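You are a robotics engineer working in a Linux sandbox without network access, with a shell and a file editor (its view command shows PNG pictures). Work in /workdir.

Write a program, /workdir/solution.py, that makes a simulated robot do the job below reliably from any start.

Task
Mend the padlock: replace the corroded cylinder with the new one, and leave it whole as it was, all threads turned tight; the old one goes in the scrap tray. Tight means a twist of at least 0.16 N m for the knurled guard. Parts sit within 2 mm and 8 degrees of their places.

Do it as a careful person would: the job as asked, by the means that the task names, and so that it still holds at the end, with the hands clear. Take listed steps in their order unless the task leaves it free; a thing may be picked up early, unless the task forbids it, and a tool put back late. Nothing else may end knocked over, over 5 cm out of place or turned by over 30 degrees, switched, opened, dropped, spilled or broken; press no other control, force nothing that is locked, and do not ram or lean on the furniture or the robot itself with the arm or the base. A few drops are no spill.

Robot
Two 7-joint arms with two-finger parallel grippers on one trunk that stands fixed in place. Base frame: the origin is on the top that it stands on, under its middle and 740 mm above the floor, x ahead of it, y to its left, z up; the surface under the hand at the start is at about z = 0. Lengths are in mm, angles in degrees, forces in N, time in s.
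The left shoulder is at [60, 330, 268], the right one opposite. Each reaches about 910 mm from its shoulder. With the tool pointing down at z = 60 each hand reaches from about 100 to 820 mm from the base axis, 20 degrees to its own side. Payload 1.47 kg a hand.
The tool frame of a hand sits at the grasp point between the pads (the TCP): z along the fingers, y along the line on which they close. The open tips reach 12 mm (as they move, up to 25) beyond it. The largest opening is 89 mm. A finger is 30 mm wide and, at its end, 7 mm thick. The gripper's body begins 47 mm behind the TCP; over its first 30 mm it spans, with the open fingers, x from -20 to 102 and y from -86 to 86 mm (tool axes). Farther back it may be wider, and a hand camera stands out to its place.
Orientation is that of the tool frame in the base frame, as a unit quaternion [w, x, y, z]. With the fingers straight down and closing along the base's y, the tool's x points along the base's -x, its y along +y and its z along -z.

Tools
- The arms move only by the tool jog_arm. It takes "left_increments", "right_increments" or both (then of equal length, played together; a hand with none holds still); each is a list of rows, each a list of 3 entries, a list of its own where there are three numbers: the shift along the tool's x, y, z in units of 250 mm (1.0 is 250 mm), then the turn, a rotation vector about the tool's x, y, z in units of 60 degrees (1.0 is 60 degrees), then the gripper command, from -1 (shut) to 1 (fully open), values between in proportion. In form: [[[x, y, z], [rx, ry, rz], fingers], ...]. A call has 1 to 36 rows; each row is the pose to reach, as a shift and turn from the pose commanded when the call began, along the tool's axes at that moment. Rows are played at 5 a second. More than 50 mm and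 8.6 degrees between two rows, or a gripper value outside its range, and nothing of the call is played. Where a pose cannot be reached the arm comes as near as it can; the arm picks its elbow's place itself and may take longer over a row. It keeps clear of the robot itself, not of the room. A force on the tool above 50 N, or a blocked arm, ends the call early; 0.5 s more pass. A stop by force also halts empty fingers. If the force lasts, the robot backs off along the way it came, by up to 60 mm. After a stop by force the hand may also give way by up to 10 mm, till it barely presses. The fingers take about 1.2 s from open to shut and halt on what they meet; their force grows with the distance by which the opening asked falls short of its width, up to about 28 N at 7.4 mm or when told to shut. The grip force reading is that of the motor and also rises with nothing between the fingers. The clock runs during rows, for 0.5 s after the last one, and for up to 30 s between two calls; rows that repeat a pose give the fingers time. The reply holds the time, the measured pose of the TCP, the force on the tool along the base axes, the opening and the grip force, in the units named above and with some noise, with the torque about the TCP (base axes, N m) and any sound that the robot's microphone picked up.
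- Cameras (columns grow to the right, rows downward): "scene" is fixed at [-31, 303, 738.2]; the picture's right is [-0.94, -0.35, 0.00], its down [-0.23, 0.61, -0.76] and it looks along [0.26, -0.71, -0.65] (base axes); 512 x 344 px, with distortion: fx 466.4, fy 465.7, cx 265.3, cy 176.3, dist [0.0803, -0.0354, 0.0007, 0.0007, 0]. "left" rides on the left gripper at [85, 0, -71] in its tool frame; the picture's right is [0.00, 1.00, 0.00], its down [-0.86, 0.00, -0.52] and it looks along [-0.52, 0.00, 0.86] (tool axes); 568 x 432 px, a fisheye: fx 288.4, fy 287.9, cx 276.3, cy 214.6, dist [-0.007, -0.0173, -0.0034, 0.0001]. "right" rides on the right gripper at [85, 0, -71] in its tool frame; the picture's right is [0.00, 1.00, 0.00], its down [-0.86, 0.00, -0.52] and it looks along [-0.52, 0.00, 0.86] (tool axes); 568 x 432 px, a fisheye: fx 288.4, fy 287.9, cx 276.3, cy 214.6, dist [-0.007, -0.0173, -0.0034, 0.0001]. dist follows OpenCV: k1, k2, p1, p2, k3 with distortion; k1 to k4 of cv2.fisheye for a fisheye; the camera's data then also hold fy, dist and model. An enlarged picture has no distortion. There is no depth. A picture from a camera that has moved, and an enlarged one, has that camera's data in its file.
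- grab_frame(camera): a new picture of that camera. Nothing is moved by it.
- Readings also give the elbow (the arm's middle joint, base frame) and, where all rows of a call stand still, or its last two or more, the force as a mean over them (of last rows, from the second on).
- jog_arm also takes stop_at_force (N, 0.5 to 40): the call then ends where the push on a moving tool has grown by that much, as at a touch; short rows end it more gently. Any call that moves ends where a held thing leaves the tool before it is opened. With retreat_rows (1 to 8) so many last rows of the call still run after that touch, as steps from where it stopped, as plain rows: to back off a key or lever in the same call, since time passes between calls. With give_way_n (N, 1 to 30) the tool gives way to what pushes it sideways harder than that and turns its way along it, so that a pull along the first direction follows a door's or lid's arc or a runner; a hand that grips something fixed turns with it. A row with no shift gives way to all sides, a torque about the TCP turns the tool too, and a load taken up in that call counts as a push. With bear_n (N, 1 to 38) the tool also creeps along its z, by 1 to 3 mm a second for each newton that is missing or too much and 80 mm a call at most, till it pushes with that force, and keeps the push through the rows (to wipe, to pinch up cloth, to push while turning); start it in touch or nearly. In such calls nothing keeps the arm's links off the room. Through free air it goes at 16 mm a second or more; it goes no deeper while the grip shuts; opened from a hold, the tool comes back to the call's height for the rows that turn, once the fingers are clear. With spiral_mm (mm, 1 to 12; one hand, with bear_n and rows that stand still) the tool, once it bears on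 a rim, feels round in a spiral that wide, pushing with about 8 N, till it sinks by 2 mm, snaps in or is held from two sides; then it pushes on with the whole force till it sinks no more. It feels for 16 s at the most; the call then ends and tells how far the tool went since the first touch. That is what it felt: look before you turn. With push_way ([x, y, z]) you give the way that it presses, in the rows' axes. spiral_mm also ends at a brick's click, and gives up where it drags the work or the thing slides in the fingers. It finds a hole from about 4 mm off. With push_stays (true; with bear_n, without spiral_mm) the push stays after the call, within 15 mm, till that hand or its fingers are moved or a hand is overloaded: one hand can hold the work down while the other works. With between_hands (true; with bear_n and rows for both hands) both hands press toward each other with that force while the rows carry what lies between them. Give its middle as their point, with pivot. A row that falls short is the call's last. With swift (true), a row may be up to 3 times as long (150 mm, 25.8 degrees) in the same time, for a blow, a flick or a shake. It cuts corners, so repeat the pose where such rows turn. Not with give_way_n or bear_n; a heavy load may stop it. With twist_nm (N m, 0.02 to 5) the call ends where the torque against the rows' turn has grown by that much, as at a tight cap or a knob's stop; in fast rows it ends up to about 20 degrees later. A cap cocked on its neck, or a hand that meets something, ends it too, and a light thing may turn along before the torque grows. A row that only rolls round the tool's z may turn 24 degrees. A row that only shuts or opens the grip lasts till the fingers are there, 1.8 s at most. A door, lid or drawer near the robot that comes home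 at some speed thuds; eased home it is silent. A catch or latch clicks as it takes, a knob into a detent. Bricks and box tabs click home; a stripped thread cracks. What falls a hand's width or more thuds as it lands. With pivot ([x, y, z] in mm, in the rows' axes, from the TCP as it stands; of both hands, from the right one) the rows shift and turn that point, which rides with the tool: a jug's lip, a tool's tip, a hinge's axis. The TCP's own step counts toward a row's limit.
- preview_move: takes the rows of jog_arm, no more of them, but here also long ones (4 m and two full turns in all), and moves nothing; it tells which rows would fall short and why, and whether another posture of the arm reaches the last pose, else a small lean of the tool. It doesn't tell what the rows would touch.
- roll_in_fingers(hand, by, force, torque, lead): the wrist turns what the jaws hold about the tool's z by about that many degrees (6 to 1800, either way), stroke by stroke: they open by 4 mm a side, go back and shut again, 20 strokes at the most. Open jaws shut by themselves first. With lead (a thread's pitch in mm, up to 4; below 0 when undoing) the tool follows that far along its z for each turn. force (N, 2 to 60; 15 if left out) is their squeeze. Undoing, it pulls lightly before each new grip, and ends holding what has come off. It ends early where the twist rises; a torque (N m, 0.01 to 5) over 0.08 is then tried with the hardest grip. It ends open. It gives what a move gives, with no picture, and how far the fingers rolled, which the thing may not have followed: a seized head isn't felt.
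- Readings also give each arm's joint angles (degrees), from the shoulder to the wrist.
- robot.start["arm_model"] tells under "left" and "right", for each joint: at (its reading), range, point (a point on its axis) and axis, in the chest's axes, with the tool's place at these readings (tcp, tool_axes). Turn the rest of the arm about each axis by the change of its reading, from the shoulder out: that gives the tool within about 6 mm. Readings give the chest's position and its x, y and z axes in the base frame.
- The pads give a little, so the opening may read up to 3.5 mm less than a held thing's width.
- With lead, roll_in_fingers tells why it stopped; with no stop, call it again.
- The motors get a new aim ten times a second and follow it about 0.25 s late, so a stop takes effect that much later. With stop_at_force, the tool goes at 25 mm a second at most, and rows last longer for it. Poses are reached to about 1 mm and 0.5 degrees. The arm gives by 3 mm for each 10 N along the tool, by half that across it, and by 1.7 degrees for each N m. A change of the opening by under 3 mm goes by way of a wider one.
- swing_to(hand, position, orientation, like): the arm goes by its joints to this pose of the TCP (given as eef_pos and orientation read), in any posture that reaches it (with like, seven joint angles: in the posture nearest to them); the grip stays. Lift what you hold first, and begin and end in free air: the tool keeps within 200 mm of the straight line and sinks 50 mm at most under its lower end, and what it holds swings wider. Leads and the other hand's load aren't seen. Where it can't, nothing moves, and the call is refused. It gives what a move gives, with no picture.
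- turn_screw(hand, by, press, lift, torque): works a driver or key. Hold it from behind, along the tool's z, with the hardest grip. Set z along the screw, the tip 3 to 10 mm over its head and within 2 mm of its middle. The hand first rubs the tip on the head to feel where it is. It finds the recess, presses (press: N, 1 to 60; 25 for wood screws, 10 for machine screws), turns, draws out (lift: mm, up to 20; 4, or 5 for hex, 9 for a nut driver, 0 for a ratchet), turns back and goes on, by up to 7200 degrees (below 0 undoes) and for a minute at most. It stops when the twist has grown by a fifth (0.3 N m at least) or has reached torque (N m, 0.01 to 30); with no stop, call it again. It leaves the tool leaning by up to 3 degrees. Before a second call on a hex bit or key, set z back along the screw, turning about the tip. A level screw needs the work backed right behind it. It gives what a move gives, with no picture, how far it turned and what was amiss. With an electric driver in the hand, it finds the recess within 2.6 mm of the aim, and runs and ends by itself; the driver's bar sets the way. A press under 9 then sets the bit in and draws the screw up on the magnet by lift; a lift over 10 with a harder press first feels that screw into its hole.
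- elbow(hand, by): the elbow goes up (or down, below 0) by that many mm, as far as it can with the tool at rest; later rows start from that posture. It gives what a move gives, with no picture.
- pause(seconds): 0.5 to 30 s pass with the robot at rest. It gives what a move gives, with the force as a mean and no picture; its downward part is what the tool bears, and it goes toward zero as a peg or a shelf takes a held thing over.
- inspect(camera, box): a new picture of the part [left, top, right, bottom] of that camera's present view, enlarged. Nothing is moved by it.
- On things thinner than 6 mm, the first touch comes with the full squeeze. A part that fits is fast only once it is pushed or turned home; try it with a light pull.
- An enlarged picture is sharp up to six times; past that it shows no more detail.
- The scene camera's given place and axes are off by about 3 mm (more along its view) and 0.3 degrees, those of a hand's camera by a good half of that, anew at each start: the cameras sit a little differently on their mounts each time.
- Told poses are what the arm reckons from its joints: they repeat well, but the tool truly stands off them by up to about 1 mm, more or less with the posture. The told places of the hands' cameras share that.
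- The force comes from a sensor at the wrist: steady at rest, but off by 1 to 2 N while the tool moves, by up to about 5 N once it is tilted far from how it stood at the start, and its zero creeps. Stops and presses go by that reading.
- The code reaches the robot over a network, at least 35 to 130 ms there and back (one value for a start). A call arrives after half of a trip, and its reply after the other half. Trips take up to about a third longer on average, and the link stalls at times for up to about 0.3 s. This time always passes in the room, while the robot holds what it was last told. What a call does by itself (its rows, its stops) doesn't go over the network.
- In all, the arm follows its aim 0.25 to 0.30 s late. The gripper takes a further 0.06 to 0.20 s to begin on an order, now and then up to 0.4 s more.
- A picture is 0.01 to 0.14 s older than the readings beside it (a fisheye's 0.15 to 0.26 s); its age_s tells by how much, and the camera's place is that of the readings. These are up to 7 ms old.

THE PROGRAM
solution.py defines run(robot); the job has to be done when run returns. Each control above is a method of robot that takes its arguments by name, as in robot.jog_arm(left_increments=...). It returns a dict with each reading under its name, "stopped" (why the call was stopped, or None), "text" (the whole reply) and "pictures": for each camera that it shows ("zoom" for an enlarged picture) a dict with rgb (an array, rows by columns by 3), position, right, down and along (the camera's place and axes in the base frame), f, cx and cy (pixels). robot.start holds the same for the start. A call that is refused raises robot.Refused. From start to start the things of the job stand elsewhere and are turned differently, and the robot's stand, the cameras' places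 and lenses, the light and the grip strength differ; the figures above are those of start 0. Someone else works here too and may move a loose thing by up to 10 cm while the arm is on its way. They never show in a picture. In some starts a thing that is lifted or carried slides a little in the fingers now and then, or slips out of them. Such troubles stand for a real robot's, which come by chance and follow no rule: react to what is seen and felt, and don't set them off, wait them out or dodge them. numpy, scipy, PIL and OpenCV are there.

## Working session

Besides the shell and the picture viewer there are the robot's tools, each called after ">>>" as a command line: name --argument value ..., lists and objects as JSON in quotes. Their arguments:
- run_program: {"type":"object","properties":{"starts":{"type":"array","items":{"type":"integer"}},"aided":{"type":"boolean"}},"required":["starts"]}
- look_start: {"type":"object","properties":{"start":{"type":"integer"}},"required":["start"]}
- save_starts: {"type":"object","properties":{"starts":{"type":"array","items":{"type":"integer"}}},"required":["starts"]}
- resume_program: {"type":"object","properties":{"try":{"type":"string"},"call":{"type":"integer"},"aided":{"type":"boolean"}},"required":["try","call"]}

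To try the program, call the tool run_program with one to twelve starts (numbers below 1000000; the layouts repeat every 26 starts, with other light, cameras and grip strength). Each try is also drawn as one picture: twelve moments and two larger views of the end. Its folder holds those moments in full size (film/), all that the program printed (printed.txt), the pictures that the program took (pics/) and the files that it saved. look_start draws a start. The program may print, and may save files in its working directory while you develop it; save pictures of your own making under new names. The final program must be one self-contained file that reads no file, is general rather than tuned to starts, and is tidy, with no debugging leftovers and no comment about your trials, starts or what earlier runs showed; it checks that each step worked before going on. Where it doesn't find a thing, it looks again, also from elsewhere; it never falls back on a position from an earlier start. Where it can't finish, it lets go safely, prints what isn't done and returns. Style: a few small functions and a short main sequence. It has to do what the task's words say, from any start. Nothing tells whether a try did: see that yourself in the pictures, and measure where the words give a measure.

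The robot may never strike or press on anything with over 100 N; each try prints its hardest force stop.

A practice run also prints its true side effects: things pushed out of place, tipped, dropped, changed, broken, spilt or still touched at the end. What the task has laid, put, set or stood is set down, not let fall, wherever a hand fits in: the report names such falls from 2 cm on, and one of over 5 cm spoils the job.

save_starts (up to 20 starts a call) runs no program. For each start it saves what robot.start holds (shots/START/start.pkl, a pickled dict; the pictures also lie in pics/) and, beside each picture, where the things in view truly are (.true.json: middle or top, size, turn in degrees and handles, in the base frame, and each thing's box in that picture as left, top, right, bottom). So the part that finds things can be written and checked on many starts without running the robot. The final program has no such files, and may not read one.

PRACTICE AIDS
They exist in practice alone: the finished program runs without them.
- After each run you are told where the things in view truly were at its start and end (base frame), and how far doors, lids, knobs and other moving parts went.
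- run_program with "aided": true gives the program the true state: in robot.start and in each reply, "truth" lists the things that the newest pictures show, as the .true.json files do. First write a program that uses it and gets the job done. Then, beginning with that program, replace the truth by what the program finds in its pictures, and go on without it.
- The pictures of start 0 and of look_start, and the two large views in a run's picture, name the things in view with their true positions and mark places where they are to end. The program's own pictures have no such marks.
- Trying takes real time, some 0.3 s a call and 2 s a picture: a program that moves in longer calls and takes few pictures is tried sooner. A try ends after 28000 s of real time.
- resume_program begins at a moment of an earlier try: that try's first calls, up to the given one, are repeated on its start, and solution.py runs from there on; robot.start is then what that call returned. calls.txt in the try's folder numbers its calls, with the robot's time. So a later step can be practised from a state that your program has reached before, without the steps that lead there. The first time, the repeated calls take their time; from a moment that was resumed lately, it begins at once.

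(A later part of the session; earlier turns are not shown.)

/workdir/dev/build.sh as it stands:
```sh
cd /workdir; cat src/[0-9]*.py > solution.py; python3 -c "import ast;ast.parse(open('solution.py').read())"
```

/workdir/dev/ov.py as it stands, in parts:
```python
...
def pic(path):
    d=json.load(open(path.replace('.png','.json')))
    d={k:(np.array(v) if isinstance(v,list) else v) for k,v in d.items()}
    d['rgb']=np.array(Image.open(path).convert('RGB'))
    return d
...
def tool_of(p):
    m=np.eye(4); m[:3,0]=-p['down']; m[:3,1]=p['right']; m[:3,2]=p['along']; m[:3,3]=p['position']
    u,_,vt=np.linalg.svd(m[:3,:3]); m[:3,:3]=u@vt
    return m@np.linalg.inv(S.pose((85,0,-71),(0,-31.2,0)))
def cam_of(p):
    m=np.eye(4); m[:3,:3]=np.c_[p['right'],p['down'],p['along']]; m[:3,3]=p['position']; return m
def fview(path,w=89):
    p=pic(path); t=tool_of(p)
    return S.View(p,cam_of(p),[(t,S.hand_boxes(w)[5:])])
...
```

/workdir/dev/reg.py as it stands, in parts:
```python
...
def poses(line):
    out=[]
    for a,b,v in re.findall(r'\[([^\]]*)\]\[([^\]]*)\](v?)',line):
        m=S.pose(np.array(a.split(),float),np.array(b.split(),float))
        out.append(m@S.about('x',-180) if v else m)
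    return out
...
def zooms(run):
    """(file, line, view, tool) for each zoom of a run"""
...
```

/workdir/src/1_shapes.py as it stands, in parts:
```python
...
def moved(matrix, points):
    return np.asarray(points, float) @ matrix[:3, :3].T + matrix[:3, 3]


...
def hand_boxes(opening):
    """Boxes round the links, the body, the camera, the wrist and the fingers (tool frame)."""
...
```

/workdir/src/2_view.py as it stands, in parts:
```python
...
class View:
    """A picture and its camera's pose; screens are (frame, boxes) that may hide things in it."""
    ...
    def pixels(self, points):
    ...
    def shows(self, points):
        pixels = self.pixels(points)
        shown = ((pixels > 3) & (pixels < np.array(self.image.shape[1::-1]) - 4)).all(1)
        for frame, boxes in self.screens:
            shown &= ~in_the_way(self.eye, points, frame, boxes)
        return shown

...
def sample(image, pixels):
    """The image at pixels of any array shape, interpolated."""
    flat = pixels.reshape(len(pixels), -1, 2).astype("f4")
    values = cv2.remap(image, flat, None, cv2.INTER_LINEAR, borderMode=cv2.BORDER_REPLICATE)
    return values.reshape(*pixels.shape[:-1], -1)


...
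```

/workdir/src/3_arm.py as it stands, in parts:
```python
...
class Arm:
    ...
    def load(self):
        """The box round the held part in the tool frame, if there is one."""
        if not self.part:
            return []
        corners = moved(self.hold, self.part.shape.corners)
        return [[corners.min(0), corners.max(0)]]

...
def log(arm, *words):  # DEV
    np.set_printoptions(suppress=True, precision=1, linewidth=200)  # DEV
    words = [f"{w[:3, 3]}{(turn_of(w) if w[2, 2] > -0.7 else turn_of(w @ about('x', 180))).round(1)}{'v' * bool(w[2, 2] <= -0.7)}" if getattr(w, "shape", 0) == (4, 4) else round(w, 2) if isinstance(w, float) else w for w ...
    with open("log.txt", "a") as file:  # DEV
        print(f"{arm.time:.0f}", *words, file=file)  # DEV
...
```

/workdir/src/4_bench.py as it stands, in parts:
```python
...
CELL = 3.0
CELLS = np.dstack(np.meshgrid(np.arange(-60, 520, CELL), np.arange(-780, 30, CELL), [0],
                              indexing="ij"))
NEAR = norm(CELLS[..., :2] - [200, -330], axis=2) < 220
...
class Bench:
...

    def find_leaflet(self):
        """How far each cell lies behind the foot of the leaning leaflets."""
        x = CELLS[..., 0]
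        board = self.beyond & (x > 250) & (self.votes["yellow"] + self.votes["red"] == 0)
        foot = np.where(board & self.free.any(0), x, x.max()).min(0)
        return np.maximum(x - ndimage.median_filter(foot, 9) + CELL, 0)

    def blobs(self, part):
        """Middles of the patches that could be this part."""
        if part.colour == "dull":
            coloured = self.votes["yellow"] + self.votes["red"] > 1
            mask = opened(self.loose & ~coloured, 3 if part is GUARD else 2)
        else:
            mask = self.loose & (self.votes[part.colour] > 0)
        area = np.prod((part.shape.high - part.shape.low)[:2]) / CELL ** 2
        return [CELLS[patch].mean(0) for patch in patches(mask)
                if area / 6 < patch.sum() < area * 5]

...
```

```bash
cd /workdir && cat src/7_padlock.py src/8_main.py
```

```text
# ---------------------------------------------------------------- work on the padlock

STROKE = 80.0
LEAD = PITCH * STROKE / 360
GIVE = 0.06


def see_seated(job, part):
    """Hover over the padlock and measure the part on it; None if it is not there."""
    job.arm.fingers(part.width + 20)
    for roll in (0, 25, -25):
        travel(job, job.seat(part) @ up(45) @ about("z", roll) @ plain_grip(part))
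        found = look_for(job, part, [up(rise) @ job.seat(part) for rise in (0, 3, 6)], 3, SEATED)
        if found.share > SEEN and found.at[2, 2] > 0:
            return pose(found.at[:3, 3], (0, 0, heading(job.body[:3, 0])))
    return None


def see_body(job):
    """Measure the padlock's top, past the held part and what is mounted."""
    view = job.arm.zoom(job.body[:3, 3], 42)
    view.screens += [(job.seat(part), [[part.shape.low, part.shape.high]]) for part in job.mounted]
    found = measure(view, BODY, [job.body], grid(2, 0.5), [1, 1, 0.3, 0.15, 0.15, 1.5])
    log(job.arm, "body", found.at, found.share, found.dots)  # DEV
    if found.share > SEEN:
        job.body = pose((*found.at[:2, 3], BODY_TOP), (0, 0, heading(found.at[:3, 0])))


def stroke(arm, ends, rises, opening, **options):
    """Grip the guard at one end and turn it to the other, at these heights over its seat. Each
    end gives way to the sideways push that it meets. Tells whether the turn was free."""
    arm.go(up(rises[0]) @ ends[0])
    force, twist = arm.force, arm.twist
    arm.fingers(opening)
    ends[0][:2, 3] += GIVE * (arm.force - force)[:2]
    first = arm.force - force  # DEV
    free = arm.go(up(rises[1]) @ ends[1], **options)
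    if free:
        ends[1][:2, 3] += GIVE * (arm.force - force)[:2]
    log(arm, "stroke", rises[1], arm.at, first, arm.force - force, arm.twist - twist, arm.width, free)  # DEV
    return free and arm.twist - twist < 0.08


def comes_free(arm, unloaded):
    """Whether what the fingers hold follows a light pull."""
    before = arm.at
    for _ in range(10):
        arm.jog([up(0.8) @ arm.at] * 3)
        log(arm, "pull", arm.at[2, 3] - before[2, 3], arm.force[2] - unloaded)  # DEV
        if unloaded - arm.force[2] > 2:
            break
        if (arm.at - before)[2, 3] > 2.2:
            return True
    arm.go(before)
    return False


def unscrew(job, at):
    """Undo the guard stroke by stroke, and end holding it."""
    arm, seat = job.arm, up((job.seat(GUARD) - at)[2, 3]) @ at
    ends = job.stroke_ends = [seat @ about("z", side * STROKE / 2) @ plain_grip(GUARD)
                              for side in (-1, 1)]
    rise, unloaded = max(0, (at - seat)[2, 3] - 1), arm.force[2]
    arm.go(up(45) @ ends[0])
    if not arm.go(up(rise) @ ends[0], 5, stop_at_force=8):
        raise Again("the fingers met something on the way to the knurled guard")
    for _ in range(30):
        stroke(arm, ends, (rise, rise + LEAD), 0)
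        rise = min(rise + LEAD, 6.5)
        if rise > 4.5 and comes_free(arm, unloaded):
            arm.part, arm.hold = GUARD, inv(plain_grip(GUARD))
            return
        arm.fingers(GUARD.width + 8)
        unloaded = arm.force[2]
    raise Again("the knurled guard does not come off its thread")


def draw_off(arm):
    """Lift the held part straight off the padlock."""
    part, clear = arm.part, up(34) @ arm.at
    if not any(arm.go(clear, 3, stop_at_force=8) for _ in range(4)):
        arm.release()
        raise Again(f"the {part.name} does not come off")
    arm.go(up(20) @ arm.at)
    check_hold(arm)


def take_off(job, part):
    """Take the part off the padlock, or else find it on the table; tells whether it is held."""
    at = see_seated(job, part) if part in job.mounted else None
    if at is None:
        find(job, part)
    else:
        if part is GUARD:
            unscrew(job, at)
        else:
            grasp(job.arm, part, at, at @ plain_grip(part))
        draw_off(job.arm)
    job.mounted = [other for other in job.mounted if other is not part]
    job.map_obstacles()
    return at is not None


def mount(job, entry, entered):
    """Lower the held part onto the padlock and let go; it first meets the padlock at entry mm
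    over its seat, and is on once it is under entered."""
    arm, part = job.arm, job.arm.part
    for _ in range(3):
        travel(job, up(entry + 45) @ job.seat(part) @ inv(arm.hold))
        see_body(job)
        for gap in (18, 3):
            if not (check_hold(arm) and holds_plainly(arm)):
                raise Again(f"the {part.name} has shifted in the fingers")
            goal = job.seat(part) @ inv(arm.hold)
            arm.go(up(entry + gap) @ goal, 5, stop_at_force=4)
        arm.settle(up(entry + 3) @ goal)
        for _ in range(3):
            arm.touch((arm.at - goal)[2, 3] + 3)
            log(arm, "mount", part.name, (arm.at - goal)[:3, 3], arm.force)  # DEV
            if (arm.at - goal)[2, 3] > entered:
                arm.jog([arm.at] * 3, bear_n=5, spiral_mm=3)
                log(arm, "spiral", part.name, (arm.at - goal)[:3, 3], arm.force)  # DEV
            if (arm.at - goal)[2, 3] < entered:
                job.mounted.append(part)
                arm.release(10)
                job.map_obstacles()
                return
        arm.go(up(entry + 45) @ goal)
    raise Again(f"the {part.name} does not go on")


def press_home(job, part):
    """Press on the mounted part with the shut fingertips; gives how high it then stands."""
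    arm = job.arm
    top = job.seat(part) @ downward((0, 0, part.shape.high[2] + tip_reach(0)), 90)
    arm.go(up(45) @ arm.at)
    arm.fingers(0)
    travel(job, up(32) @ top)
    arm.touch(36, 6)
    height = (arm.at - top)[2, 3]
    log(arm, "pressed", part.name, height, arm.force)  # DEV
    arm.go(up(20) @ arm.at)
    return height


def lower_over_guard(job, tool):
    job.arm.fingers(GUARD.width + 10)
    if not job.arm.go(tool, 5, stop_at_force=8):
        raise Again("the fingers met something on the way to the knurled guard")


def screw_on(job, rise):
    """Run the guard down its thread with a light grip, stroke by stroke, till it resists."""
    arm, ends = job.arm, job.stroke_ends[::-1]
    lower_over_guard(job, up(rise) @ ends[0])
    for _ in range(30):
        rises = rise, max(rise - LEAD, 0)
        free, rise = stroke(arm, ends, rises, GUARD.width - 4, twist_nm=0.08), rises[1]
        arm.fingers(GUARD.width + 8)
        if not free:
            break


def tighten(job):
    """Turn the guard with the hardest grip, a degree at a time; gives the twist that it took."""
    arm, twists = job.arm, [0, 0]
    lower_over_guard(job, job.stroke_ends[1] @ about("z", 10))
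    unloaded = arm.twist
    arm.fingers(0)
    while len(twists) < 55 and np.mean(twists[-3:]) < TIGHT + 0.09:
        arm.jog([arm.at @ about("z", 1.0)] * 3)
        twists.append(arm.twist - unloaded)
    log(arm, "tighten", arm.at, arm.force, (100 * np.array(twists)).round().astype(int))  # DEV
    arm.fingers(GUARD.width + 8)
    arm.go(up(45) @ arm.at)
    return np.mean(twists[-3:])


# ---------------------------------------------------------------- the steps

def get_ready(job):
    """Put the left hand out of the way, and measure the right hand's camera."""
    arm, robot = job.arm, job.arm.robot
    swing(robot, "left", downward((330, 150, 420), 180))
    arm.note(swing(robot, "right", from_polar(200, 0, 330), like=[0, -56, 0, 142, 0, 90, 0]))
    arm.fingers(OPEN)
    for bearing in (0, -30, 30):
        travel(job, from_polar(200, bearing, 330))
        if arm.calibrate():
            return


def find_padlock(job):
    """The padlock is where the views agree on yellow at the height of the cover's top."""
    height = BODY_TOP + COVER.seat
    for bearings in SURVEYS:
        survey(job, bearings)
        mask = np.all([colours(view, height + 17)["yellow"] for view in job.bench.views], axis=0)
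        for patch in patches(mask & ~job.bench.beyond)[:3]:
            spot = CELLS[patch].mean(0) + [0, 0, height]
            travel(job, downward(spot + [0, 0, 90], 0))
            guesses = [pose(spot, (0, 0, yaw)) for yaw in range(-180, 0, 5)]
            found = look_for(job, COVER, guesses, 16)
            if found.share > SEEN and found.at[2, 2] > 0:
                job.body = pose((*found.at[:2, 3], BODY_TOP), (0, 0, heading(found.at[:3, 0])))
                job.bench = Bench(job.bench.views, job.body)
                job.map_obstacles()
                return
    raise Again("the padlock was not found")


def lay_aside(job, part):
    """Take the cover or the guard off and stand it on the table."""
    survey(job)
    if job.arm.part or take_off(job, part):
        stand_aside(job)


def in_tray(tray, at):
    return (abs(moved(inv(tray), at[:3, 3])) < [52, 40, 15]).all()


def tray_options(job, tray):
    """Tool poses that rest the held cylinder on the tray's floor, each with its cost."""
    hold = job.arm.hold
    _, put = min(put_downs(OLD, hold), key=lambda option: abs(polar(option[1])[4]))
    for x, y, roll, lean in product((0, -22, 22), (0, -12, 12), (0, -45, 45), (0, 15, 30)):
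        spot = moved(tray, (x, y, -11))
        at = pose(spot, (0, 0, heading(spot - SHOULDER) + roll)) @ about("y", lean) @ put @ hold
        tool = up(4) @ resting(OLD, at) @ inv(hold)
        yield strain(job, tool, OLD.width + 14) + lean / 2 + norm([x, y]) / 10, tool


def scrap(job):
    """Bring the corroded cylinder from wherever it is into the scrap tray."""
    arm, tray = job.arm, find(job, TRAY)
    if not (arm.part or take_off(job, OLD)):
        if in_tray(tray, job.places[OLD]):
            return
        pick_up(job, OLD, job.places[OLD])
    job.map_obstacles(within(tray, 136, 111))
    job.bench.obstacles = np.vstack([job.bench.obstacles, moved(tray, TRAY.shape.top[0][::3])])
    tool = approach(job, tray_options(job, tray), 50)
    see(job, TRAY, [tray], 4)
    job.places[OLD] = tool @ arm.hold
    set_down(arm, tool)
    if not in_tray(see(job, TRAY, [tray]), see(job, OLD, [job.places[OLD]])):
        raise Again("the corroded cylinder is not in the tray")


def put_on(job, part, entry, entered):
    """Fit the part to the padlock and check that it sits; if not, it comes off for a new try."""
    if part not in job.mounted:
        fetch(job, part)
        mount(job, entry, entered)
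        if part is GUARD:
            screw_on(job, 5.5)
    for _ in range(3):
        height = press_home(job, part)
        if abs(height) < 1.6 and see_seated(job, part) is not None:
            return
        if part is GUARD and 0 < height < 7:
            screw_on(job, height)
    take_off(job, part)
    raise Again(f"the {part.name} did not sit in its place")


def make_tight(job):
    travel(job, up(45) @ job.stroke_ends[1])
    if tighten(job) < TIGHT + 0.025:
        raise Again("the knurled guard is not tight yet")


def retreat(job):
    """Set down what is still held, and take the hand away."""
    if job.arm.part:
        survey(job)
        stand_aside(job)
    travel(job, from_polar(200, 0, 330))


def insist(job, step, *arguments):
    """Do a step; where it does not work out, get clear and go at it again. Tells if it is done."""
    arm = job.arm
    for attempt in range(8):
        try:
            if attempt and not arm.part:
                arm.fingers(max(arm.opening, arm.width + 14))
            if attempt and arm.at[2, 3] < 260:
                arm.go(up(40) @ arm.at)
            step(job, *arguments)
            return True
        except (Again, arm.robot.Refused) as trouble:
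            print(f"Trouble: {trouble}.")
            log(arm, "TROUBLE", trouble)  # DEV
    return False


STEPS = (("get the arms ready", get_ready),
         ("find the padlock", find_padlock),
         ("take the cover off", lay_aside, COVER),
         ("unscrew the guard", lay_aside, GUARD),
         ("put the corroded cylinder in the scrap tray", scrap),
         ("put the new cylinder in", put_on, NEW, 22, 10),
         ("screw the guard on", put_on, GUARD, 8, 7.2),
         ("tighten the guard", make_tight),
         ("put the cover on", put_on, COVER, 31, 3))


def run(robot):
    job, steps = Job(robot), list(STEPS)
    while steps and insist(job, *steps[0][1:]):
        steps.pop(0)
    insist(job, retreat)
    print("Not done: " + "; ".join(step[0] for step in steps) if steps else "The padlock is mended.")
```

```bash
cd /workdir && mkdir -p dev/v17 && cp src/*.py dev/v17/ && cat dev/ov.py dev/t6.py dev/t7.py dev/reg.py dev/lay.py; ls runs; ls runs/018_start11 runs/018_start11/pics | head -60
```

```text
import sys, json, numpy as np, cv2
sys.path.insert(0,'/workdir')
from PIL import Image
import solution as S
def pic(path):
    d=json.load(open(path.replace('.png','.json')))
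    d={k:(np.array(v) if isinstance(v,list) else v) for k,v in d.items()}
    d['rgb']=np.array(Image.open(path).convert('RGB'))
    return d
def draw(view,items,out=None,k=2,gain=1.0):
    im=cv2.resize(np.clip(view.picture['rgb']*gain,0,255).astype('u1'),None,fx=k,fy=k,interpolation=cv2.INTER_CUBIC)
    cols=[(0,255,255),(255,0,255),(0,255,0),(255,255,0)]
    for i,(shape,at) in enumerate(items):
        _,px,_=view.outline(shape,at)
        for p in px: cv2.circle(im,tuple(np.round((p+.5)*k-.5).astype(int).tolist()),1,cols[i%4],-1)
    if out: Image.fromarray(im).save(out)
    return im
def tool_of(p):
    m=np.eye(4); m[:3,0]=-p['down']; m[:3,1]=p['right']; m[:3,2]=p['along']; m[:3,3]=p['position']
    u,_,vt=np.linalg.svd(m[:3,:3]); m[:3,:3]=u@vt
    return m@np.linalg.inv(S.pose((85,0,-71),(0,-31.2,0)))
def cam_of(p):
    m=np.eye(4); m[:3,:3]=np.c_[p['right'],p['down'],p['along']]; m[:3,3]=p['position']; return m
def fview(path,w=89):
    p=pic(path); t=tool_of(p)
    return S.View(p,cam_of(p),[(t,S.hand_boxes(w)[5:])])
def benchmap(b,out,k=4):
    im=np.zeros(b.free.shape+(3,),'u1'); im[b.free]=(60,140,80)
    im[b.leaflet>0]=(200,200,200)
    im[(b.votes['yellow']>0)&~b.free]=(230,200,0); im[(b.votes['red']>0)&~b.free]=(220,0,0)
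    im=cv2.resize(im[::-1,::-1],None,fx=k,fy=k,interpolation=cv2.INTER_NEAREST)
    if out: Image.fromarray(im).save(out)
    return im
from ov import *
import glob,sys
np.set_printoptions(suppress=True,precision=1)
class R: start={'right_orientation':[0,1,0,0],'right_eef_pos':[0,0,0],'right_ft_force':[0,0,0],'right_ft_torque':[0,0,0],'right_grip_width':89,'stopped':None,'time_s':0}
R.grab_frame=staticmethod(lambda camera:{'pictures':{'right':None}})
def job(run,ks,body):
    fs=sorted(glob.glob(f'/workdir/runs/{run}/pics/*right.png'))
    j=S.Job(R); j.body=body; j.mounted=[]
    j.bench=S.Bench([fview(fs[k]) for k in ks],j.body)
    return j
def table(j,part,at,n=12,key=None):
    b=j.bench
    j.map_obstacles(b.taken_by(part,at))
    rows=[]
    for c,t in S.grips(part,at):
        pts=S.moved(np.linalg.inv(t),b.obstacles); bx=S.hand_boxes(40)[:,:,None]
        g=np.sqrt((np.maximum(np.maximum(bx[:,0]-pts,pts-bx[:,1]),0)**2).sum(2)); k=np.unravel_index(g.argmin(),g.shape)
        rows.append((round(min(b.clearance(S.up(z)@t,40) for z in (0,25)),1),round(c,1),S.polar(t),round(S.wrist_room(t)),int(k[0]),b.obstacles[k[1]],round(S.strain(j,t,40),1)))
    for r in sorted(rows,key=key)[:n]: print(*r)
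if __name__=='__main__':
    fs=sorted(glob.glob('/workdir/runs/016_start11/pics/*right.png'))
    print([(k,f[-13:-10]) for k,f in enumerate(fs)])
from t6 import *
ims=[]
for run,y in (('018_start19',-260),('018_start9',-360),('018_start8',-310),('018_start11',-260)):
    j=job(run,(2,3,4),S.pose((197.7,y,100),(0,0,-90)))
    im=benchmap(j.bench,None,3)
    import lay
    for c in ('scene','left','right'):
      for t in json.load(open(f'/workdir/shots/{run.split("start")[1]}/pics/000_{c}.true.json'))['things']:
        if t['name']=='leaflet':
            f=S.pose((*t['centre'][:2],0),(0,0,t['yaw'])); P=S.moved(f,[[210,96,0],[210,-96,0],[-210,-96,0],[-210,96,0]])
            px=np.c_[(30-P[:,1]),(520-P[:,0])].astype(np.int32); cv2.polylines(im,[px],True,(255,0,255),1)
    ims.append(im)
Image.fromarray(np.vstack([np.hstack(ims[:2]),np.hstack(ims[2:])])).save('a.png')
from ov import *
import glob,re,pickle,os
np.set_printoptions(suppress=True,precision=1,linewidth=200)
PARTS={p.name:p for p in (S.COVER,S.GUARD,S.OLD,S.NEW,S.TRAY)}
def poses(line):
    out=[]
    for a,b,v in re.findall(r'\[([^\]]*)\]\[([^\]]*)\](v?)',line):
        m=S.pose(np.array(a.split(),float),np.array(b.split(),float))
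        out.append(m@S.about('x',-180) if v else m)
    return out
M=S.pose((85,0,-71),(0,-31.13,0))@S.about('z',90)
def zooms(run):
    """(file, line, view, tool) for each zoom of a run"""
    s=int(run.split('start')[1])
    c0=cam_of(pic(f'/workdir/runs/{run}/pics/000_right.png'))
    d=pickle.load(open(f'/workdir/shots/{s%26}/start.pkl','rb'))
    err=c0[:3,3]-(np.array(d['right_eef_pos'])+[-85,0,71]) if s<26 else np.zeros(3)
    lines=[l for l in open(f'/workdir/runs/{run}/log.txt') if re.match(r'\d+ (camera|see|hold|body) ',l)]
    fs=sorted(glob.glob(f'/workdir/runs/{run}/pics/*zoom.png'))
    assert len(fs)==len(lines),(len(fs),len(lines))
    off=np.array(re.search(r'\[([^\]]*)\]',lines[0]).group(1).split(),float)
    for f,l in zip(fs,lines):
        p=pic(f); p['position']=p['position']-err; t=cam_of(p)@S.inv(M)
        w=float(l.split()[-1]) if ' hold ' in l else 89
        yield os.path.basename(f)[:-9],l,S.View(p,t@S.pose(off)@M,[(t,S.hand_boxes(w)[5:])]),t
def part_of(l): return [p for n,p in PARTS.items() if n in l][0]
import json,numpy as np
def layout(s):
    th={}
    for c in ('scene','left','right'):
        for t in json.load(open(f'/workdir/shots/{s}/pics/000_{c}.true.json'))['things']:
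            th[t['name']]=t
    return th
if __name__=='__main__':
  for s in range(26):
    th=layout(s); out=[]
    for k in ('weather cover','new cylinder','scrap tray','leaflet'):
        t=th.get(k)
        if t:
            p=t.get('centre',t.get('top')); out.append(f"{k[:3]} {p[0]:.0f},{p[1]:.0f} y{t['yaw']:.0f}"+(f" r{np.hypot(p[0]-60,p[1]+330):.0f}" if k[0] in 'ns' else ''))
        else: out.append(k[:3]+' -')
    print(s,' | '.join(out))
002_start1
004_start0
005_start6
006_start6
007_start6
008_start6
009_start6
010_start11
010_start19
010_start7
010_start8
011_start6
012_start6
012_start8
013_start6
014_start11
014_start3
014_start6
014_start8
015_start3
016_start11
016_start3
016_start6
016_start8
017_start11
018_start11
018_start19
018_start8
018_start9
runs/018_start11:
calls.txt
film
film.png
log.txt
pics
printed.txt
solution.py

runs/018_start11/pics:
000_left.json
000_left.png
000_right.json
000_right.png
000_scene.json
000_scene.png
001_right.json
001_right.png
009_zoom.json
009_zoom.png
014_right.json
014_right.png
019_right.json
019_right.png
023_right.json
023_right.png
028_zoom.json
028_zoom.png
033_right.json
033_right.png
038_right.json
038_right.png
043_right.json
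043_right.png
049_zoom.json
049_zoom.png
061_zoom.json
061_zoom.png
066_zoom.json
066_zoom.png
071_zoom.json
071_zoom.png
079_right.json
079_right.png
083_right.json
083_right.png
088_right.json
088_right.png
094_zoom.json
094_zoom.png
171_zoom.json
171_zoom.png
176_zoom.json
176_zoom.png
180_zoom.json
180_zoom.png
187_right.json
187_right.png
191_right.json
191_right.png
```

```bash
cd /workdir && python3 dev/lay.py; cat runs/018_start11/log.txt | cut -c1-200 | head -120
```

```text
0 wea 198,-260 y-90 | new 110,-165 y-114 r172 | scr 285,-407 y-94 r238 | lea 467,-247 y-88
1 wea 198,-360 y-90 | new 282,-289 y122 r226 | scr 147,-499 y-130 r190 | lea 447,200 y-90
2 wea 198,-360 y-90 | new 57,-208 y-29 r122 | scr 177,-533 y-78 r234 | lea 447,200 y-90
3 wea 198,-360 y-90 | new 268,-243 y19 r225 | scr 184,-529 y-100 r234 | lea 447,200 y-90
4 wea 198,-260 y-90 | new 150,-71 y-16 r274 | scr 310,-261 y94 r259 | lea 447,300 y-90
5 wea 198,-360 y-90 | new 181,-126 y67 r237 | scr 246,-528 y-89 r272 | lea 447,200 y-90
6 wea 198,-360 y-90 | new 189,-211 y160 r176 | scr - | lea 447,200 y-90
7 wea 198,-360 y-90 | new 161,-261 y-104 r122 | scr 242,-552 y-96 r287 | lea 421,-262 y-85
8 wea 198,-310 y-90 | new 250,-301 y-63 r192 | scr 184,-505 y-94 r214 | lea 407,-208 y-82
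9 wea 198,-360 y-90 | new 116,-222 y-11 r122 | scr 122,-482 y-118 r164 | lea 431,-380 y-90
10 wea 198,-260 y-90 | new 86,-199 y83 r134 | scr 217,-464 y-102 r206 | lea 430,-167 y-82
11 wea 198,-260 y-90 | new 108,-243 y16 r99 | scr 254,-433 y-114 r220 | lea 447,300 y-90
12 wea 198,-360 y-90 | new 295,-245 y-149 r250 | scr - | lea 447,200 y-90
13 wea 198,-260 y-90 | new 214,-385 y29 r164 | scr 105,-142 y-126 r193 | lea 447,300 y-90
14 wea 198,-410 y-90 | new 131,-181 y-105 r165 | scr 111,-573 y-101 r248 | lea 447,150 y-90
15 wea 198,-360 y-90 | new 145,-204 y101 r152 | scr 199,-533 y-57 r246 | lea 417,-359 y-87
16 wea 198,-360 y-90 | new 289,-358 y-104 r231 | scr 106,-480 y-113 r157 | lea 459,-302 y-99
17 wea 198,-360 y-90 | new 225,-284 y136 r171 | scr 126,-489 y-115 r172 | lea 415,-277 y-85
18 wea 198,-360 y-90 | new 237,-248 y-129 r195 | scr - | lea 447,200 y-90
19 wea 198,-260 y-90 | new 63,-205 y80 r125 | scr 192,-436 y-103 r169 | lea 382,-163 y-86
20 wea 198,-310 y-90 | new 145,-212 y-15 r145 | scr 190,-490 y-130 r206 | lea 447,250 y-90
21 wea 198,-310 y-90 | new 254,-408 y-113 r209 | scr 164,-484 y-116 r186 | lea 447,250 y-90
22 wea 198,-360 y-90 | new 312,-322 y61 r252 | scr - | lea 478,-381 y-82
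23 wea 198,-360 y-90 | new 277,-224 y112 r242 | scr 126,-542 y-97 r222 | lea 447,200 y-90
24 wea 198,-410 y-90 | new 159,-235 y-28 r137 | scr 213,-611 y-99 r320 | lea 435,-326 y-100
25 wea 198,-360 y-90 | new 196,-261 y51 r153 | scr 222,-537 y-97 r263 | lea 447,200 y-90
9 camera [-0.5  0.2 -0.5] 0.91
28 see weather cover [ 198.  -259.9  109.3][  0.1  -0.1 -90. ] 0.96 252 flipped 0.62 344
48 see weather cover [ 198.  -260.1  109.4][ -0.6   0.7 -90. ] 0.86 251 flipped 0.6 343
57 grasp weather cover [ 198.6 -259.8  122.7][0.2 0.1 0.3]v 64.0 64.0 [-0.4 -0.2  0.4] 26.6
62 hold weather cover [-0.9 -0.1 13.3][ 0.5  0.6 90.1]v change [-0.1 -0.3 -0. ][0.6 0.2 0.2] 0.81 64.0
62 option 295 -16.27 [228.7 -83.2  30.3][-0.3  0.6 55.7]v [298.9  55.7  30.3   0.    0.7] 226.18 True
78 hold weather cover [-0.9 -0.1 16.4][ 0.1  0.2 90. ]v change [ 0.  -0.  -3.1][-0.5 -0.1  0. ] 0.84 64.0
84 hold weather cover [-0.9 -0.1 16.5][ 0.3  0.2 90. ]v change [ 0.  -0.  -0.1][ 0.1  0.2 -0. ] 0.83 64.0
84 set down weather cover [227.5 -83.6  17.2][ -0.   -0.  -34.3] True 0.18
107 see knurled guard [ 197.8 -259.9  112.4][ -0.1   0.  -90.2] 0.78 170 flipped 0.54 206
117 stroke 0.33 [ 197.9 -260.1  130. ][-0.   0.1 40. ]v [0.  0.2 0.2] [-1.1  1.2  3.5] -0.03 33.6 True
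125 stroke 0.67 [ 197.8 -260.1  130.3][-0.1 -0.2 39.9]v [-0.1  0.2  0.2] [-0.5  0.5  0.4] 0.0 33.6 True
133 stroke 1.0 [ 197.5 -260.2  129.8][-0.   0.1 40. ]v [0.2 0.  0.1] [-0.8 -3.   0.3] -0.04 33.9 True
143 stroke 1.33 [ 197.9 -260.3  130.3][ 0.1 -0.  40. ]v [ 1.   1.3 -0.2] [ 3.9  1.4 -0.4] -0.04 33.6 True
151 stroke 1.67 [ 197.5 -260.5  131.5][-0. -0. 40.]v [ 0.2  0.4 -0.2] [-1.8 -0.7  3.3] -0.04 33.9 True
160 stroke 2.0 [ 197.8 -260.1  131.6][ 0.  -0.1 40.2]v [-0.7 -0.9  0.3] [0.3 0.8 0.5] -0.04 33.3 True
168 stroke 2.33 [ 197.9 -259.9  131.8][-0.  -0.1 39.8]v [-0.3 -0.6  0.6] [-0.1 -0.2  0.9] 0.0 33.9 True
176 stroke 2.67 [ 197.5 -260.1  131.9][-0.1 -0.1 40. ]v [0.5 0.5 0.1] [-0.3  0.2  0. ] -0.04 33.6 True
184 stroke 3.0 [ 198.2 -260.   132.3][ 0.1  0.1 40.3]v [0.1 0.4 0.4] [-0.3  1.   0.7] 0.02 33.9 True
193 stroke 3.33 [ 197.7 -260.3  132.6][-0.2 -0.1 39.9]v [0.1 0.2 0.3] [ 0.6 -0.2  0.6] -0.01 33.6 True
201 stroke 3.67 [ 198.1 -259.9  133.4][ 0.   0.2 40. ]v [-0.  -0.1  0.1] [0.3 0.1 0.1] 0.02 33.6 True
209 stroke 4.0 [ 197.7 -260.3  133. ][ 0.1 -0.1 40. ]v [-0.2 -0.3  0.2] [-0.7 -0.4  0.6] 0.01 33.9 True
218 stroke 4.33 [ 197.8 -260.2  134.2][-0.  -0.1 39.8]v [-0.3 -0.7  0.5] [ 0.4 -0.6  0.1] 0.01 33.6 True
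226 stroke 4.67 [ 197.4 -260.3  133.9][ 0.4  0.2 40. ]v [0.8 0.8 0.3] [-0.7 -0.3 -0.5] 0.0 33.9 True
227 pull 1.0 -0.18
228 pull 1.8 -0.87
230 pull 2.5 -0.61
235 hold knurled guard [ 0.3  0.1 16.7][ 1.   1.  89.9]v change [0.1 0.3 1.2][ 1.3 -0.   0.1] 0.84 33.9
235 option 197 -14.31 [ 300.1 -299.9   28.2][-0.1  1.3  7.1]v [242.    7.1  28.2  -0.    1.3] 171.9 True
248 hold knurled guard [ 0.2  0.1 16.7][ 1.   0.9 89.9]v change [-0.  -0.1 -0.1][-0.1  0.   0. ] 0.82 33.9
253 hold knurled guard [ 0.6  0.1 16.6][-0.2 -0.4 90.2]v change [0.1 0.4 0.1][-1.6  0.2 -0.3] 0.75 33.9
253 set down knurled guard [ 300.5 -300.2   12.4][ -1.2   1.1 -83.3] True 0.44
274 see scrap tray [ 254.2 -432.4   15.2][ 0.   0.  65.7] 0.81 573 flipped 0.28 331
280 see corroded cylinder [ 197.7 -260.1  103.2][  0.1  -0.  -89.2] 0.73 92 flipped 0.79 56
288 grasp corroded cylinder [ 197.3 -260.4  134.9][-0.2  0.1 -0.1]v 19.8 19.96 [ 0.   0.3 -0.1] 28.1
293 hold corroded cylinder [-0.3 -0.  32.3][ 1.1 -0.  89.5]v change [ 0.  -0.7 -0.5][0.5 0.5 0.4] 0.84 19.8
293 option 52 0.0 [ 254.8 -432.7   53.4][  0.2   0.6 -27.8]v [220.2 -27.8  53.4   0.    0.6] 150.7 True
298 see scrap tray [ 253.9 -432.6   15.4][-0.  -0.1 65.7] 0.8 479 flipped 0.18 288
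300 hold corroded cylinder [-0.6 -0.  32.6][ 2.8  1.7 89.5]v change [ 0.  -0.3 -0.3][ 2.2 -0.  -0. ] 0.81 19.8
306 hold corroded cylinder [-0.4  0.  32.4][ 2.7  1.8 89.6]v change [0.  0.2 0.2][ 0.  -0.1 -0.1] 0.79 19.8
306 set down corroded cylinder [ 255.5 -433.    21.7][   0.7    0.2 -117.5] True 0.57
310 see scrap tray [ 253.8 -432.8   15.5][-0.  -0.1 65.6] 0.83 525 flipped 0.24 324
311 see corroded cylinder [ 255.5 -433.    21.3][   0.5    0.3 -117.6] 0.86 137 flipped 0.97 101
328 see new cylinder [ 107.5 -242.    16.8][-0.1  0.  16.4] 0.92 137 flipped 0.96 102
330 TROUBLE there is no pose that the arm can reach
351 see new cylinder [ 107.2 -242.5   16.8][-0.1 -0.  16.3] 0.91 138 flipped 0.96 102
354 TROUBLE there is no pose that the arm can reach
375 see new cylinder [ 107.4 -242.4   16.9][-0.1 -0.  15.9] 0.91 138 flipped 0.94 102
377 TROUBLE there is no pose that the arm can reach
398 see new cylinder [ 107.4 -242.1   16.8][-0.1 -0.  16.2] 0.93 138 flipped 0.96 102
400 TROUBLE there is no pose that the arm can reach
422 see new cylinder [ 107.2 -242.3   16.9][-0.1  0.  16.1] 0.94 137 flipped 0.97 101
424 TROUBLE there is no pose that the arm can reach
445 see new cylinder [ 107.5 -242.3   16.8][-0.1  0.  16.3] 0.91 138 flipped 0.96 102
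447 TROUBLE there is no pose that the arm can reach
468 see new cylinder [ 107.8 -242.5   16.8][-0.1 -0.  16.2] 0.91 139 flipped 0.95 103
470 TROUBLE there is no pose that the arm can reach
491 see new cylinder [ 107.3 -242.5   16.8][-0.1  0.  16.1] 0.91 138 flipped 0.94 102
493 TROUBLE there is no pose that the arm can reach
```

```bash
cd /workdir/dev && sh build.sh && cd /workdir/dev && cat > t8.py <<'E'
from ov import *
np.set_printoptions(suppress=True,precision=2)
for s in range(26):
    p=pic(f'/workdir/shots/{s}/pics/000_right.png')
    v=S.View(p,cam_of(p),[(tool_of(p),S.hand_boxes(89)[5:])])
    pts=S.CELLS
    rgb=np.log(S.sample(v.image,v.pixels(pts))**2/256+6)
    shown=v.shows(pts.reshape(-1,3)).reshape(S.NEAR.shape)&S.NEAR
    tint=rgb[...,[0,2]]-rgb[...,1:2]
    th=json.load(open(f'/workdir/shots/{s}/pics/000_right.true.json'))['things']
    out=''
    for t in th:
        if t['name']=='new cylinder':
            c=np.array(t['centre']); P=c+np.array([[0,0,z] for z in (-8,-4,0,4,8,12,16)])
            q=np.log(S.sample(v.image,v.pixels(P))**2/256+6)[:,0] if False else np.log(S.sample(v.image,v.pixels(P)[None])[0]**2/256+6)
            out=f"new {np.median(q[:,[0,2]]-q[:,1:2],0)} {np.exp(np.median(q,0)).round()}"
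    print(s,np.median(tint[shown],0),np.exp(np.median(rgb[shown],0)).round(),out)
E
python3 t8.py
```

```text
0 [-0.11 -0.15] [92. 98. 80.] new [-0.  -0.1] [7. 7. 7.]
1 [ 0.03 -0.18] [122. 113.  96.] new [ 0.3 -1.3] [103.  77.  21.]
2 [-0.07 -0.12] [106. 108. 100.] new [ 0.02 -0.02] [120. 118. 115.]
3 [-0.1  -0.11] [130. 138. 125.] new [ 0.27 -1.19] [162. 124.  38.]
4 [-0.12 -0.18] [ 96. 105.  86.] new [ 0.09 -0.9 ] [109. 100.  40.]
5 [-0.04 -0.14] [111. 114. 102.] new [ 0.07 -0.66] [110. 103.  52.]
6 [-0.13 -0.08] [100. 108. 102.] new [ 0.04 -0.71] [91. 87. 43.]
7 [-0.05 -0.09] [119. 121. 112.] new [ 0.07 -0.7 ] [91. 84. 41.]
8 [-0.05 -0.16] [121. 122. 105.] new [ 0.16 -0.73] [69. 57. 26.]
9 [-0.04 -0.07] [121. 123. 116.] new [0.02 0.02] [123. 121. 123.]
10 [-0.16 -0.07] [82. 93. 84.] new [ 0.21 -0.75] [136. 109.  51.]
11 [-0.1  -0.14] [77. 83. 70.] new [ 0.06 -0.35] [53. 50. 35.]
12 [-0.07 -0.14] [181. 186. 165.] new [ 0.13 -0.85] [161. 138.  55.]
13 [-0.12 -0.15] [110. 124. 107.] new [ 0.1  -0.71] [84. 75. 37.]
14 [-0.1  -0.16] [101. 106.  93.] new [ 0.03 -0.07] [98. 96. 88.]
15 [ 0.01 -0.11] [113. 110. 102.] new [ 0.03 -0.04] [113. 110. 106.]
16 [-0.02 -0.2 ] [104.  99.  83.] new [ 0.15 -0.97] [69. 59. 22.]
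17 [-0.06 -0.12] [88. 90. 84.] new [ 0.17 -0.9 ] [84. 71. 29.]
18 [-0.01 -0.17] [110. 104.  89.] new [ 0.31 -1.3 ] [135.  99.  27.]
19 [-0.11 -0.14] [109. 113.  91.] new [-0.12 -0.12] [106. 119. 106.]
20 [-0.08 -0.16] [121. 125. 110.] new [ 0.01 -0.12] [124. 123. 109.]
21 [-0.06 -0.09] [127. 133. 123.] new [ 0.05 -0.59] [99. 94. 49.]
22 [-0.08 -0.09] [79. 81. 76.] new [ 0.11 -0.68] [80. 71. 36.]
23 [-0.13 -0.09] [87. 92. 87.] new [ 0.24 -0.95] [76. 60. 24.]
24 [-0.16 -0.09] [112. 125. 118.] new [ 0.03 -0.74] [102.  96.  46.]
25 [-0.01 -0.13] [96. 93. 85.] new [ 0.07 -0.38] [76. 70. 47.]
```

```bash
cd /workdir/dev && cat > t9.py <<'E'
from reg import *
np.set_printoptions(suppress=True,precision=2)
for run in ('017_start11','018_start11','018_start19','018_start8','018_start9'):
    fs=sorted(glob.glob(f'/workdir/runs/{run}/pics/*right.png'))
    v=fview(fs[3])
    rgb=np.log(S.sample(v.image,v.pixels(S.CELLS))**2/256+6)
    shown=v.shows(S.CELLS.reshape(-1,3)).reshape(S.NEAR.shape)&S.NEAR
    base=np.median((rgb-rgb[...,1:2])[shown],0)
    print(run,base)
    try:
      for name,l,view,t in zooms(run):
        if ' see ' in l and 'cylinder' in l:
            at=poses(l)[0]
            P=S.moved(at,[[x,y,z] for x in (-5,-2.5,0) for y in (-2.5,0,2.5) for z in range(-14,15,4)])
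            P=P[view.shows(P)]
            if 'corroded' in l and at[2,3]>50: P=P[P[:,2]>112]
            q=np.log(S.sample(view.image,view.pixels(P)[None])[0]**2/256+6)
            m=np.median(q-q[:,1:2],0)-base
            print('  ',name,l.split('[')[0],at[:3,3].round(),l.split(']')[-1].split()[0],m,round(m[0]-m[2],2),np.exp(np.median(q,0)).round())
    except Exception as e: print(e)
E
python3 t9.py
```

```text
Traceback (most recent call last):
  File "/workdir/dev/t9.py", line 5, in <module>
    v=fview(fs[3])
            ~~^^^
IndexError: list index out of range
```

```bash
cd /workdir/dev && sed -i "s/'017_start11',//" t9.py && python3 t9.py
```

```text
018_start11 [-0.1   0.   -0.13]
   205 280 see corroded cylinder  [ 198. -260.  103.] 0.73 [ 0.18  0.   -0.13] 0.31 [47. 46. 36.]
   233 311 see corroded cylinder  [ 256. -433.   21.] 0.86 [ 0.32  0.   -0.14] 0.46 [30. 28. 22.]
   250 328 see new cylinder  [ 108. -242.   17.] 0.92 [ 0.16  0.   -0.66] 0.81 [73. 70. 32.]
   269 351 see new cylinder  [ 107. -242.   17.] 0.91 [ 0.16  0.   -0.65] 0.8 [80. 76. 35.]
   288 375 see new cylinder  [ 107. -242.   17.] 0.91 [ 0.16  0.   -0.66] 0.81 [78. 74. 34.]
   307 398 see new cylinder  [ 107. -242.   17.] 0.93 [ 0.15  0.   -0.63] 0.79 [85. 82. 38.]
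   326 422 see new cylinder  [ 107. -242.   17.] 0.94 [ 0.16  0.   -0.64] 0.8 [83. 80. 37.]
   345 445 see new cylinder  [ 108. -242.   17.] 0.91 [ 0.16  0.   -0.65] 0.81 [81. 77. 35.]
   364 468 see new cylinder  [ 108. -242.   17.] 0.91 [ 0.17  0.   -0.63] 0.79 [87. 83. 38.]
   383 491 see new cylinder  [ 107. -242.   17.] 0.91 [ 0.16  0.   -0.65] 0.81 [82. 78. 36.]
018_start19 [-0.09  0.   -0.12]
   206 281 see corroded cylinder  [ 197. -260.  103.] 0.67 [ 0.15  0.   -0.13] 0.28 [80. 79. 62.]
   234 310 see corroded cylinder  [ 192. -436.   21.] 0.82 [ 0.26  0.   -0.14] 0.4 [74. 67. 53.]
   278 354 see new cylinder  [  63. -206.   17.] 0.89 [ 0.26  0.   -0.56] 0.83 [190. 159.  81.]
   284 363 see new cylinder  [  63. -206.   17.] 0.88 [ 0.13  0.   -0.68] 0.81 [116. 112.  51.]
   321 415 see new cylinder  [ 157. -132.   17.] 0.88 [ 0.27  0.   -0.56] 0.83 [203. 170.  86.]
   327 426 see new cylinder  [ 157. -131.   17.] 0.94 [ 0.13  0.   -0.6 ] 0.74 [142. 137.  66.]
   367 472 see new cylinder  [ 198. -261.  103.] 0.82 [ 0.28  0.   -0.53] 0.82 [151. 123.  67.]
018_start8 [-0.08  0.   -0.15]
   207 279 see corroded cylinder  [ 197. -311.  103.] 0.73 [ 0.17  0.   -0.15] 0.31 [69. 65. 50.]
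   232 308 see corroded cylinder  [ 184. -505.   21.] 0.85 [ 0.28  0.   -0.13] 0.42 [75. 67. 51.]
   249 324 see new cylinder  [ 250. -301.   17.] 0.89 [ 0.29  0.   -0.56] 0.85 [180. 143.  68.]
   255 332 see new cylinder  [ 250. -301.   17.] 0.94 [ 0.17  0.   -0.69] 0.87 [116. 106.  45.]
   293 382 see new cylinder  [ 324. -516.   17.] 0.92 [ 0.3   0.   -0.57] 0.87 [178. 143.  69.]
   298 390 see new cylinder  [ 324. -517.   17.] 0.96 [ 0.15  0.   -0.64] 0.79 [99. 93. 43.]
   335 430 see new cylinder  [ 197. -311.  103.] 0.88 [ 0.29  0.   -0.55] 0.83 [129. 105.  61.]
018_start9 [-0.11  0.   -0.06]
   208 275 see corroded cylinder  [ 198. -359.  103.] 0.74 [ 0.17  0.   -0.14] 0.3 [80. 79. 65.]
   237 306 see corroded cylinder  [ 123. -480.   22.] 0.43 [ 0.28  0.   -0.14] 0.42 [68. 60. 48.]
   255 325 see new cylinder  [ 120. -482.   17.] 0.88 [ 0.28  0.   -0.13] 0.41 [83. 72. 59.]
   275 347 see new cylinder  [ 120. -482.   17.] 0.84 [ 0.22  0.   -0.13] 0.35 [87. 74. 61.]
   296 370 see new cylinder  [ 120. -482.   17.] 0.83 [ 0.25  0.   -0.14] 0.39 [90. 80. 67.]
   316 393 see new cylinder  [ 120. -482.   17.] 0.86 [ 0.26  0.   -0.13] 0.39 [93. 83. 69.]
   335 412 see new cylinder  [ 117. -221.   17.] 0.93 [ 0.14  0.   -0.61] 0.75 [139. 136.  69.]
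   340 419 see new cylinder  [ 116. -222.   17.] 0.85 [ 0.15  0.   -0.7 ] 0.85 [131. 126.  59.]
   378 466 see new cylinder  [ 181. -154.   17.] 0.89 [ 0.29  0.   -0.54] 0.82 [208. 176.  96.]
   383 474 see new cylinder  [ 180. -155.   17.] 0.91 [ 0.14  0.   -0.64] 0.78 [132. 129.  63.]
   422 516 see new cylinder  [ 198. -360.  103.] 0.83 [ 0.28  0.   -0.54] 0.82 [142. 124.  68.]
```

```bash
cd /workdir && python3 - <<'E'
import re
p='src/4_bench.py'; s=open(p).read()
old=s[s.index('    def find_leaflet(self):'):s.index('    def blobs(self, part):')]
new='''    def find_leaflet(self):
        """How far each cell lies behind the foot of the leaning leaflets."""
        x, taken = CELLS[..., 0], ~self.free & ~self.fixed
        deep = self.beyond | ndimage.binary_opening(taken, np.ones((45, 1)))
        board = deep & (x > 250) & (self.votes["yellow"] + self.votes["red"] == 0)
        foot = ndimage.median_filter(np.where(board & self.free.any(0), x, x.max()).min(0), 9)
        foot = np.where(foot > 450, ndimage.minimum_filter(foot, 17), foot)
        return np.maximum(x - foot + CELL, 0) * taken

'''
s=s.replace(old,new); open(p,'w').write(s)
E
sh dev/build.sh; cd dev; python3 t7.py
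```

```text
(no output)
```

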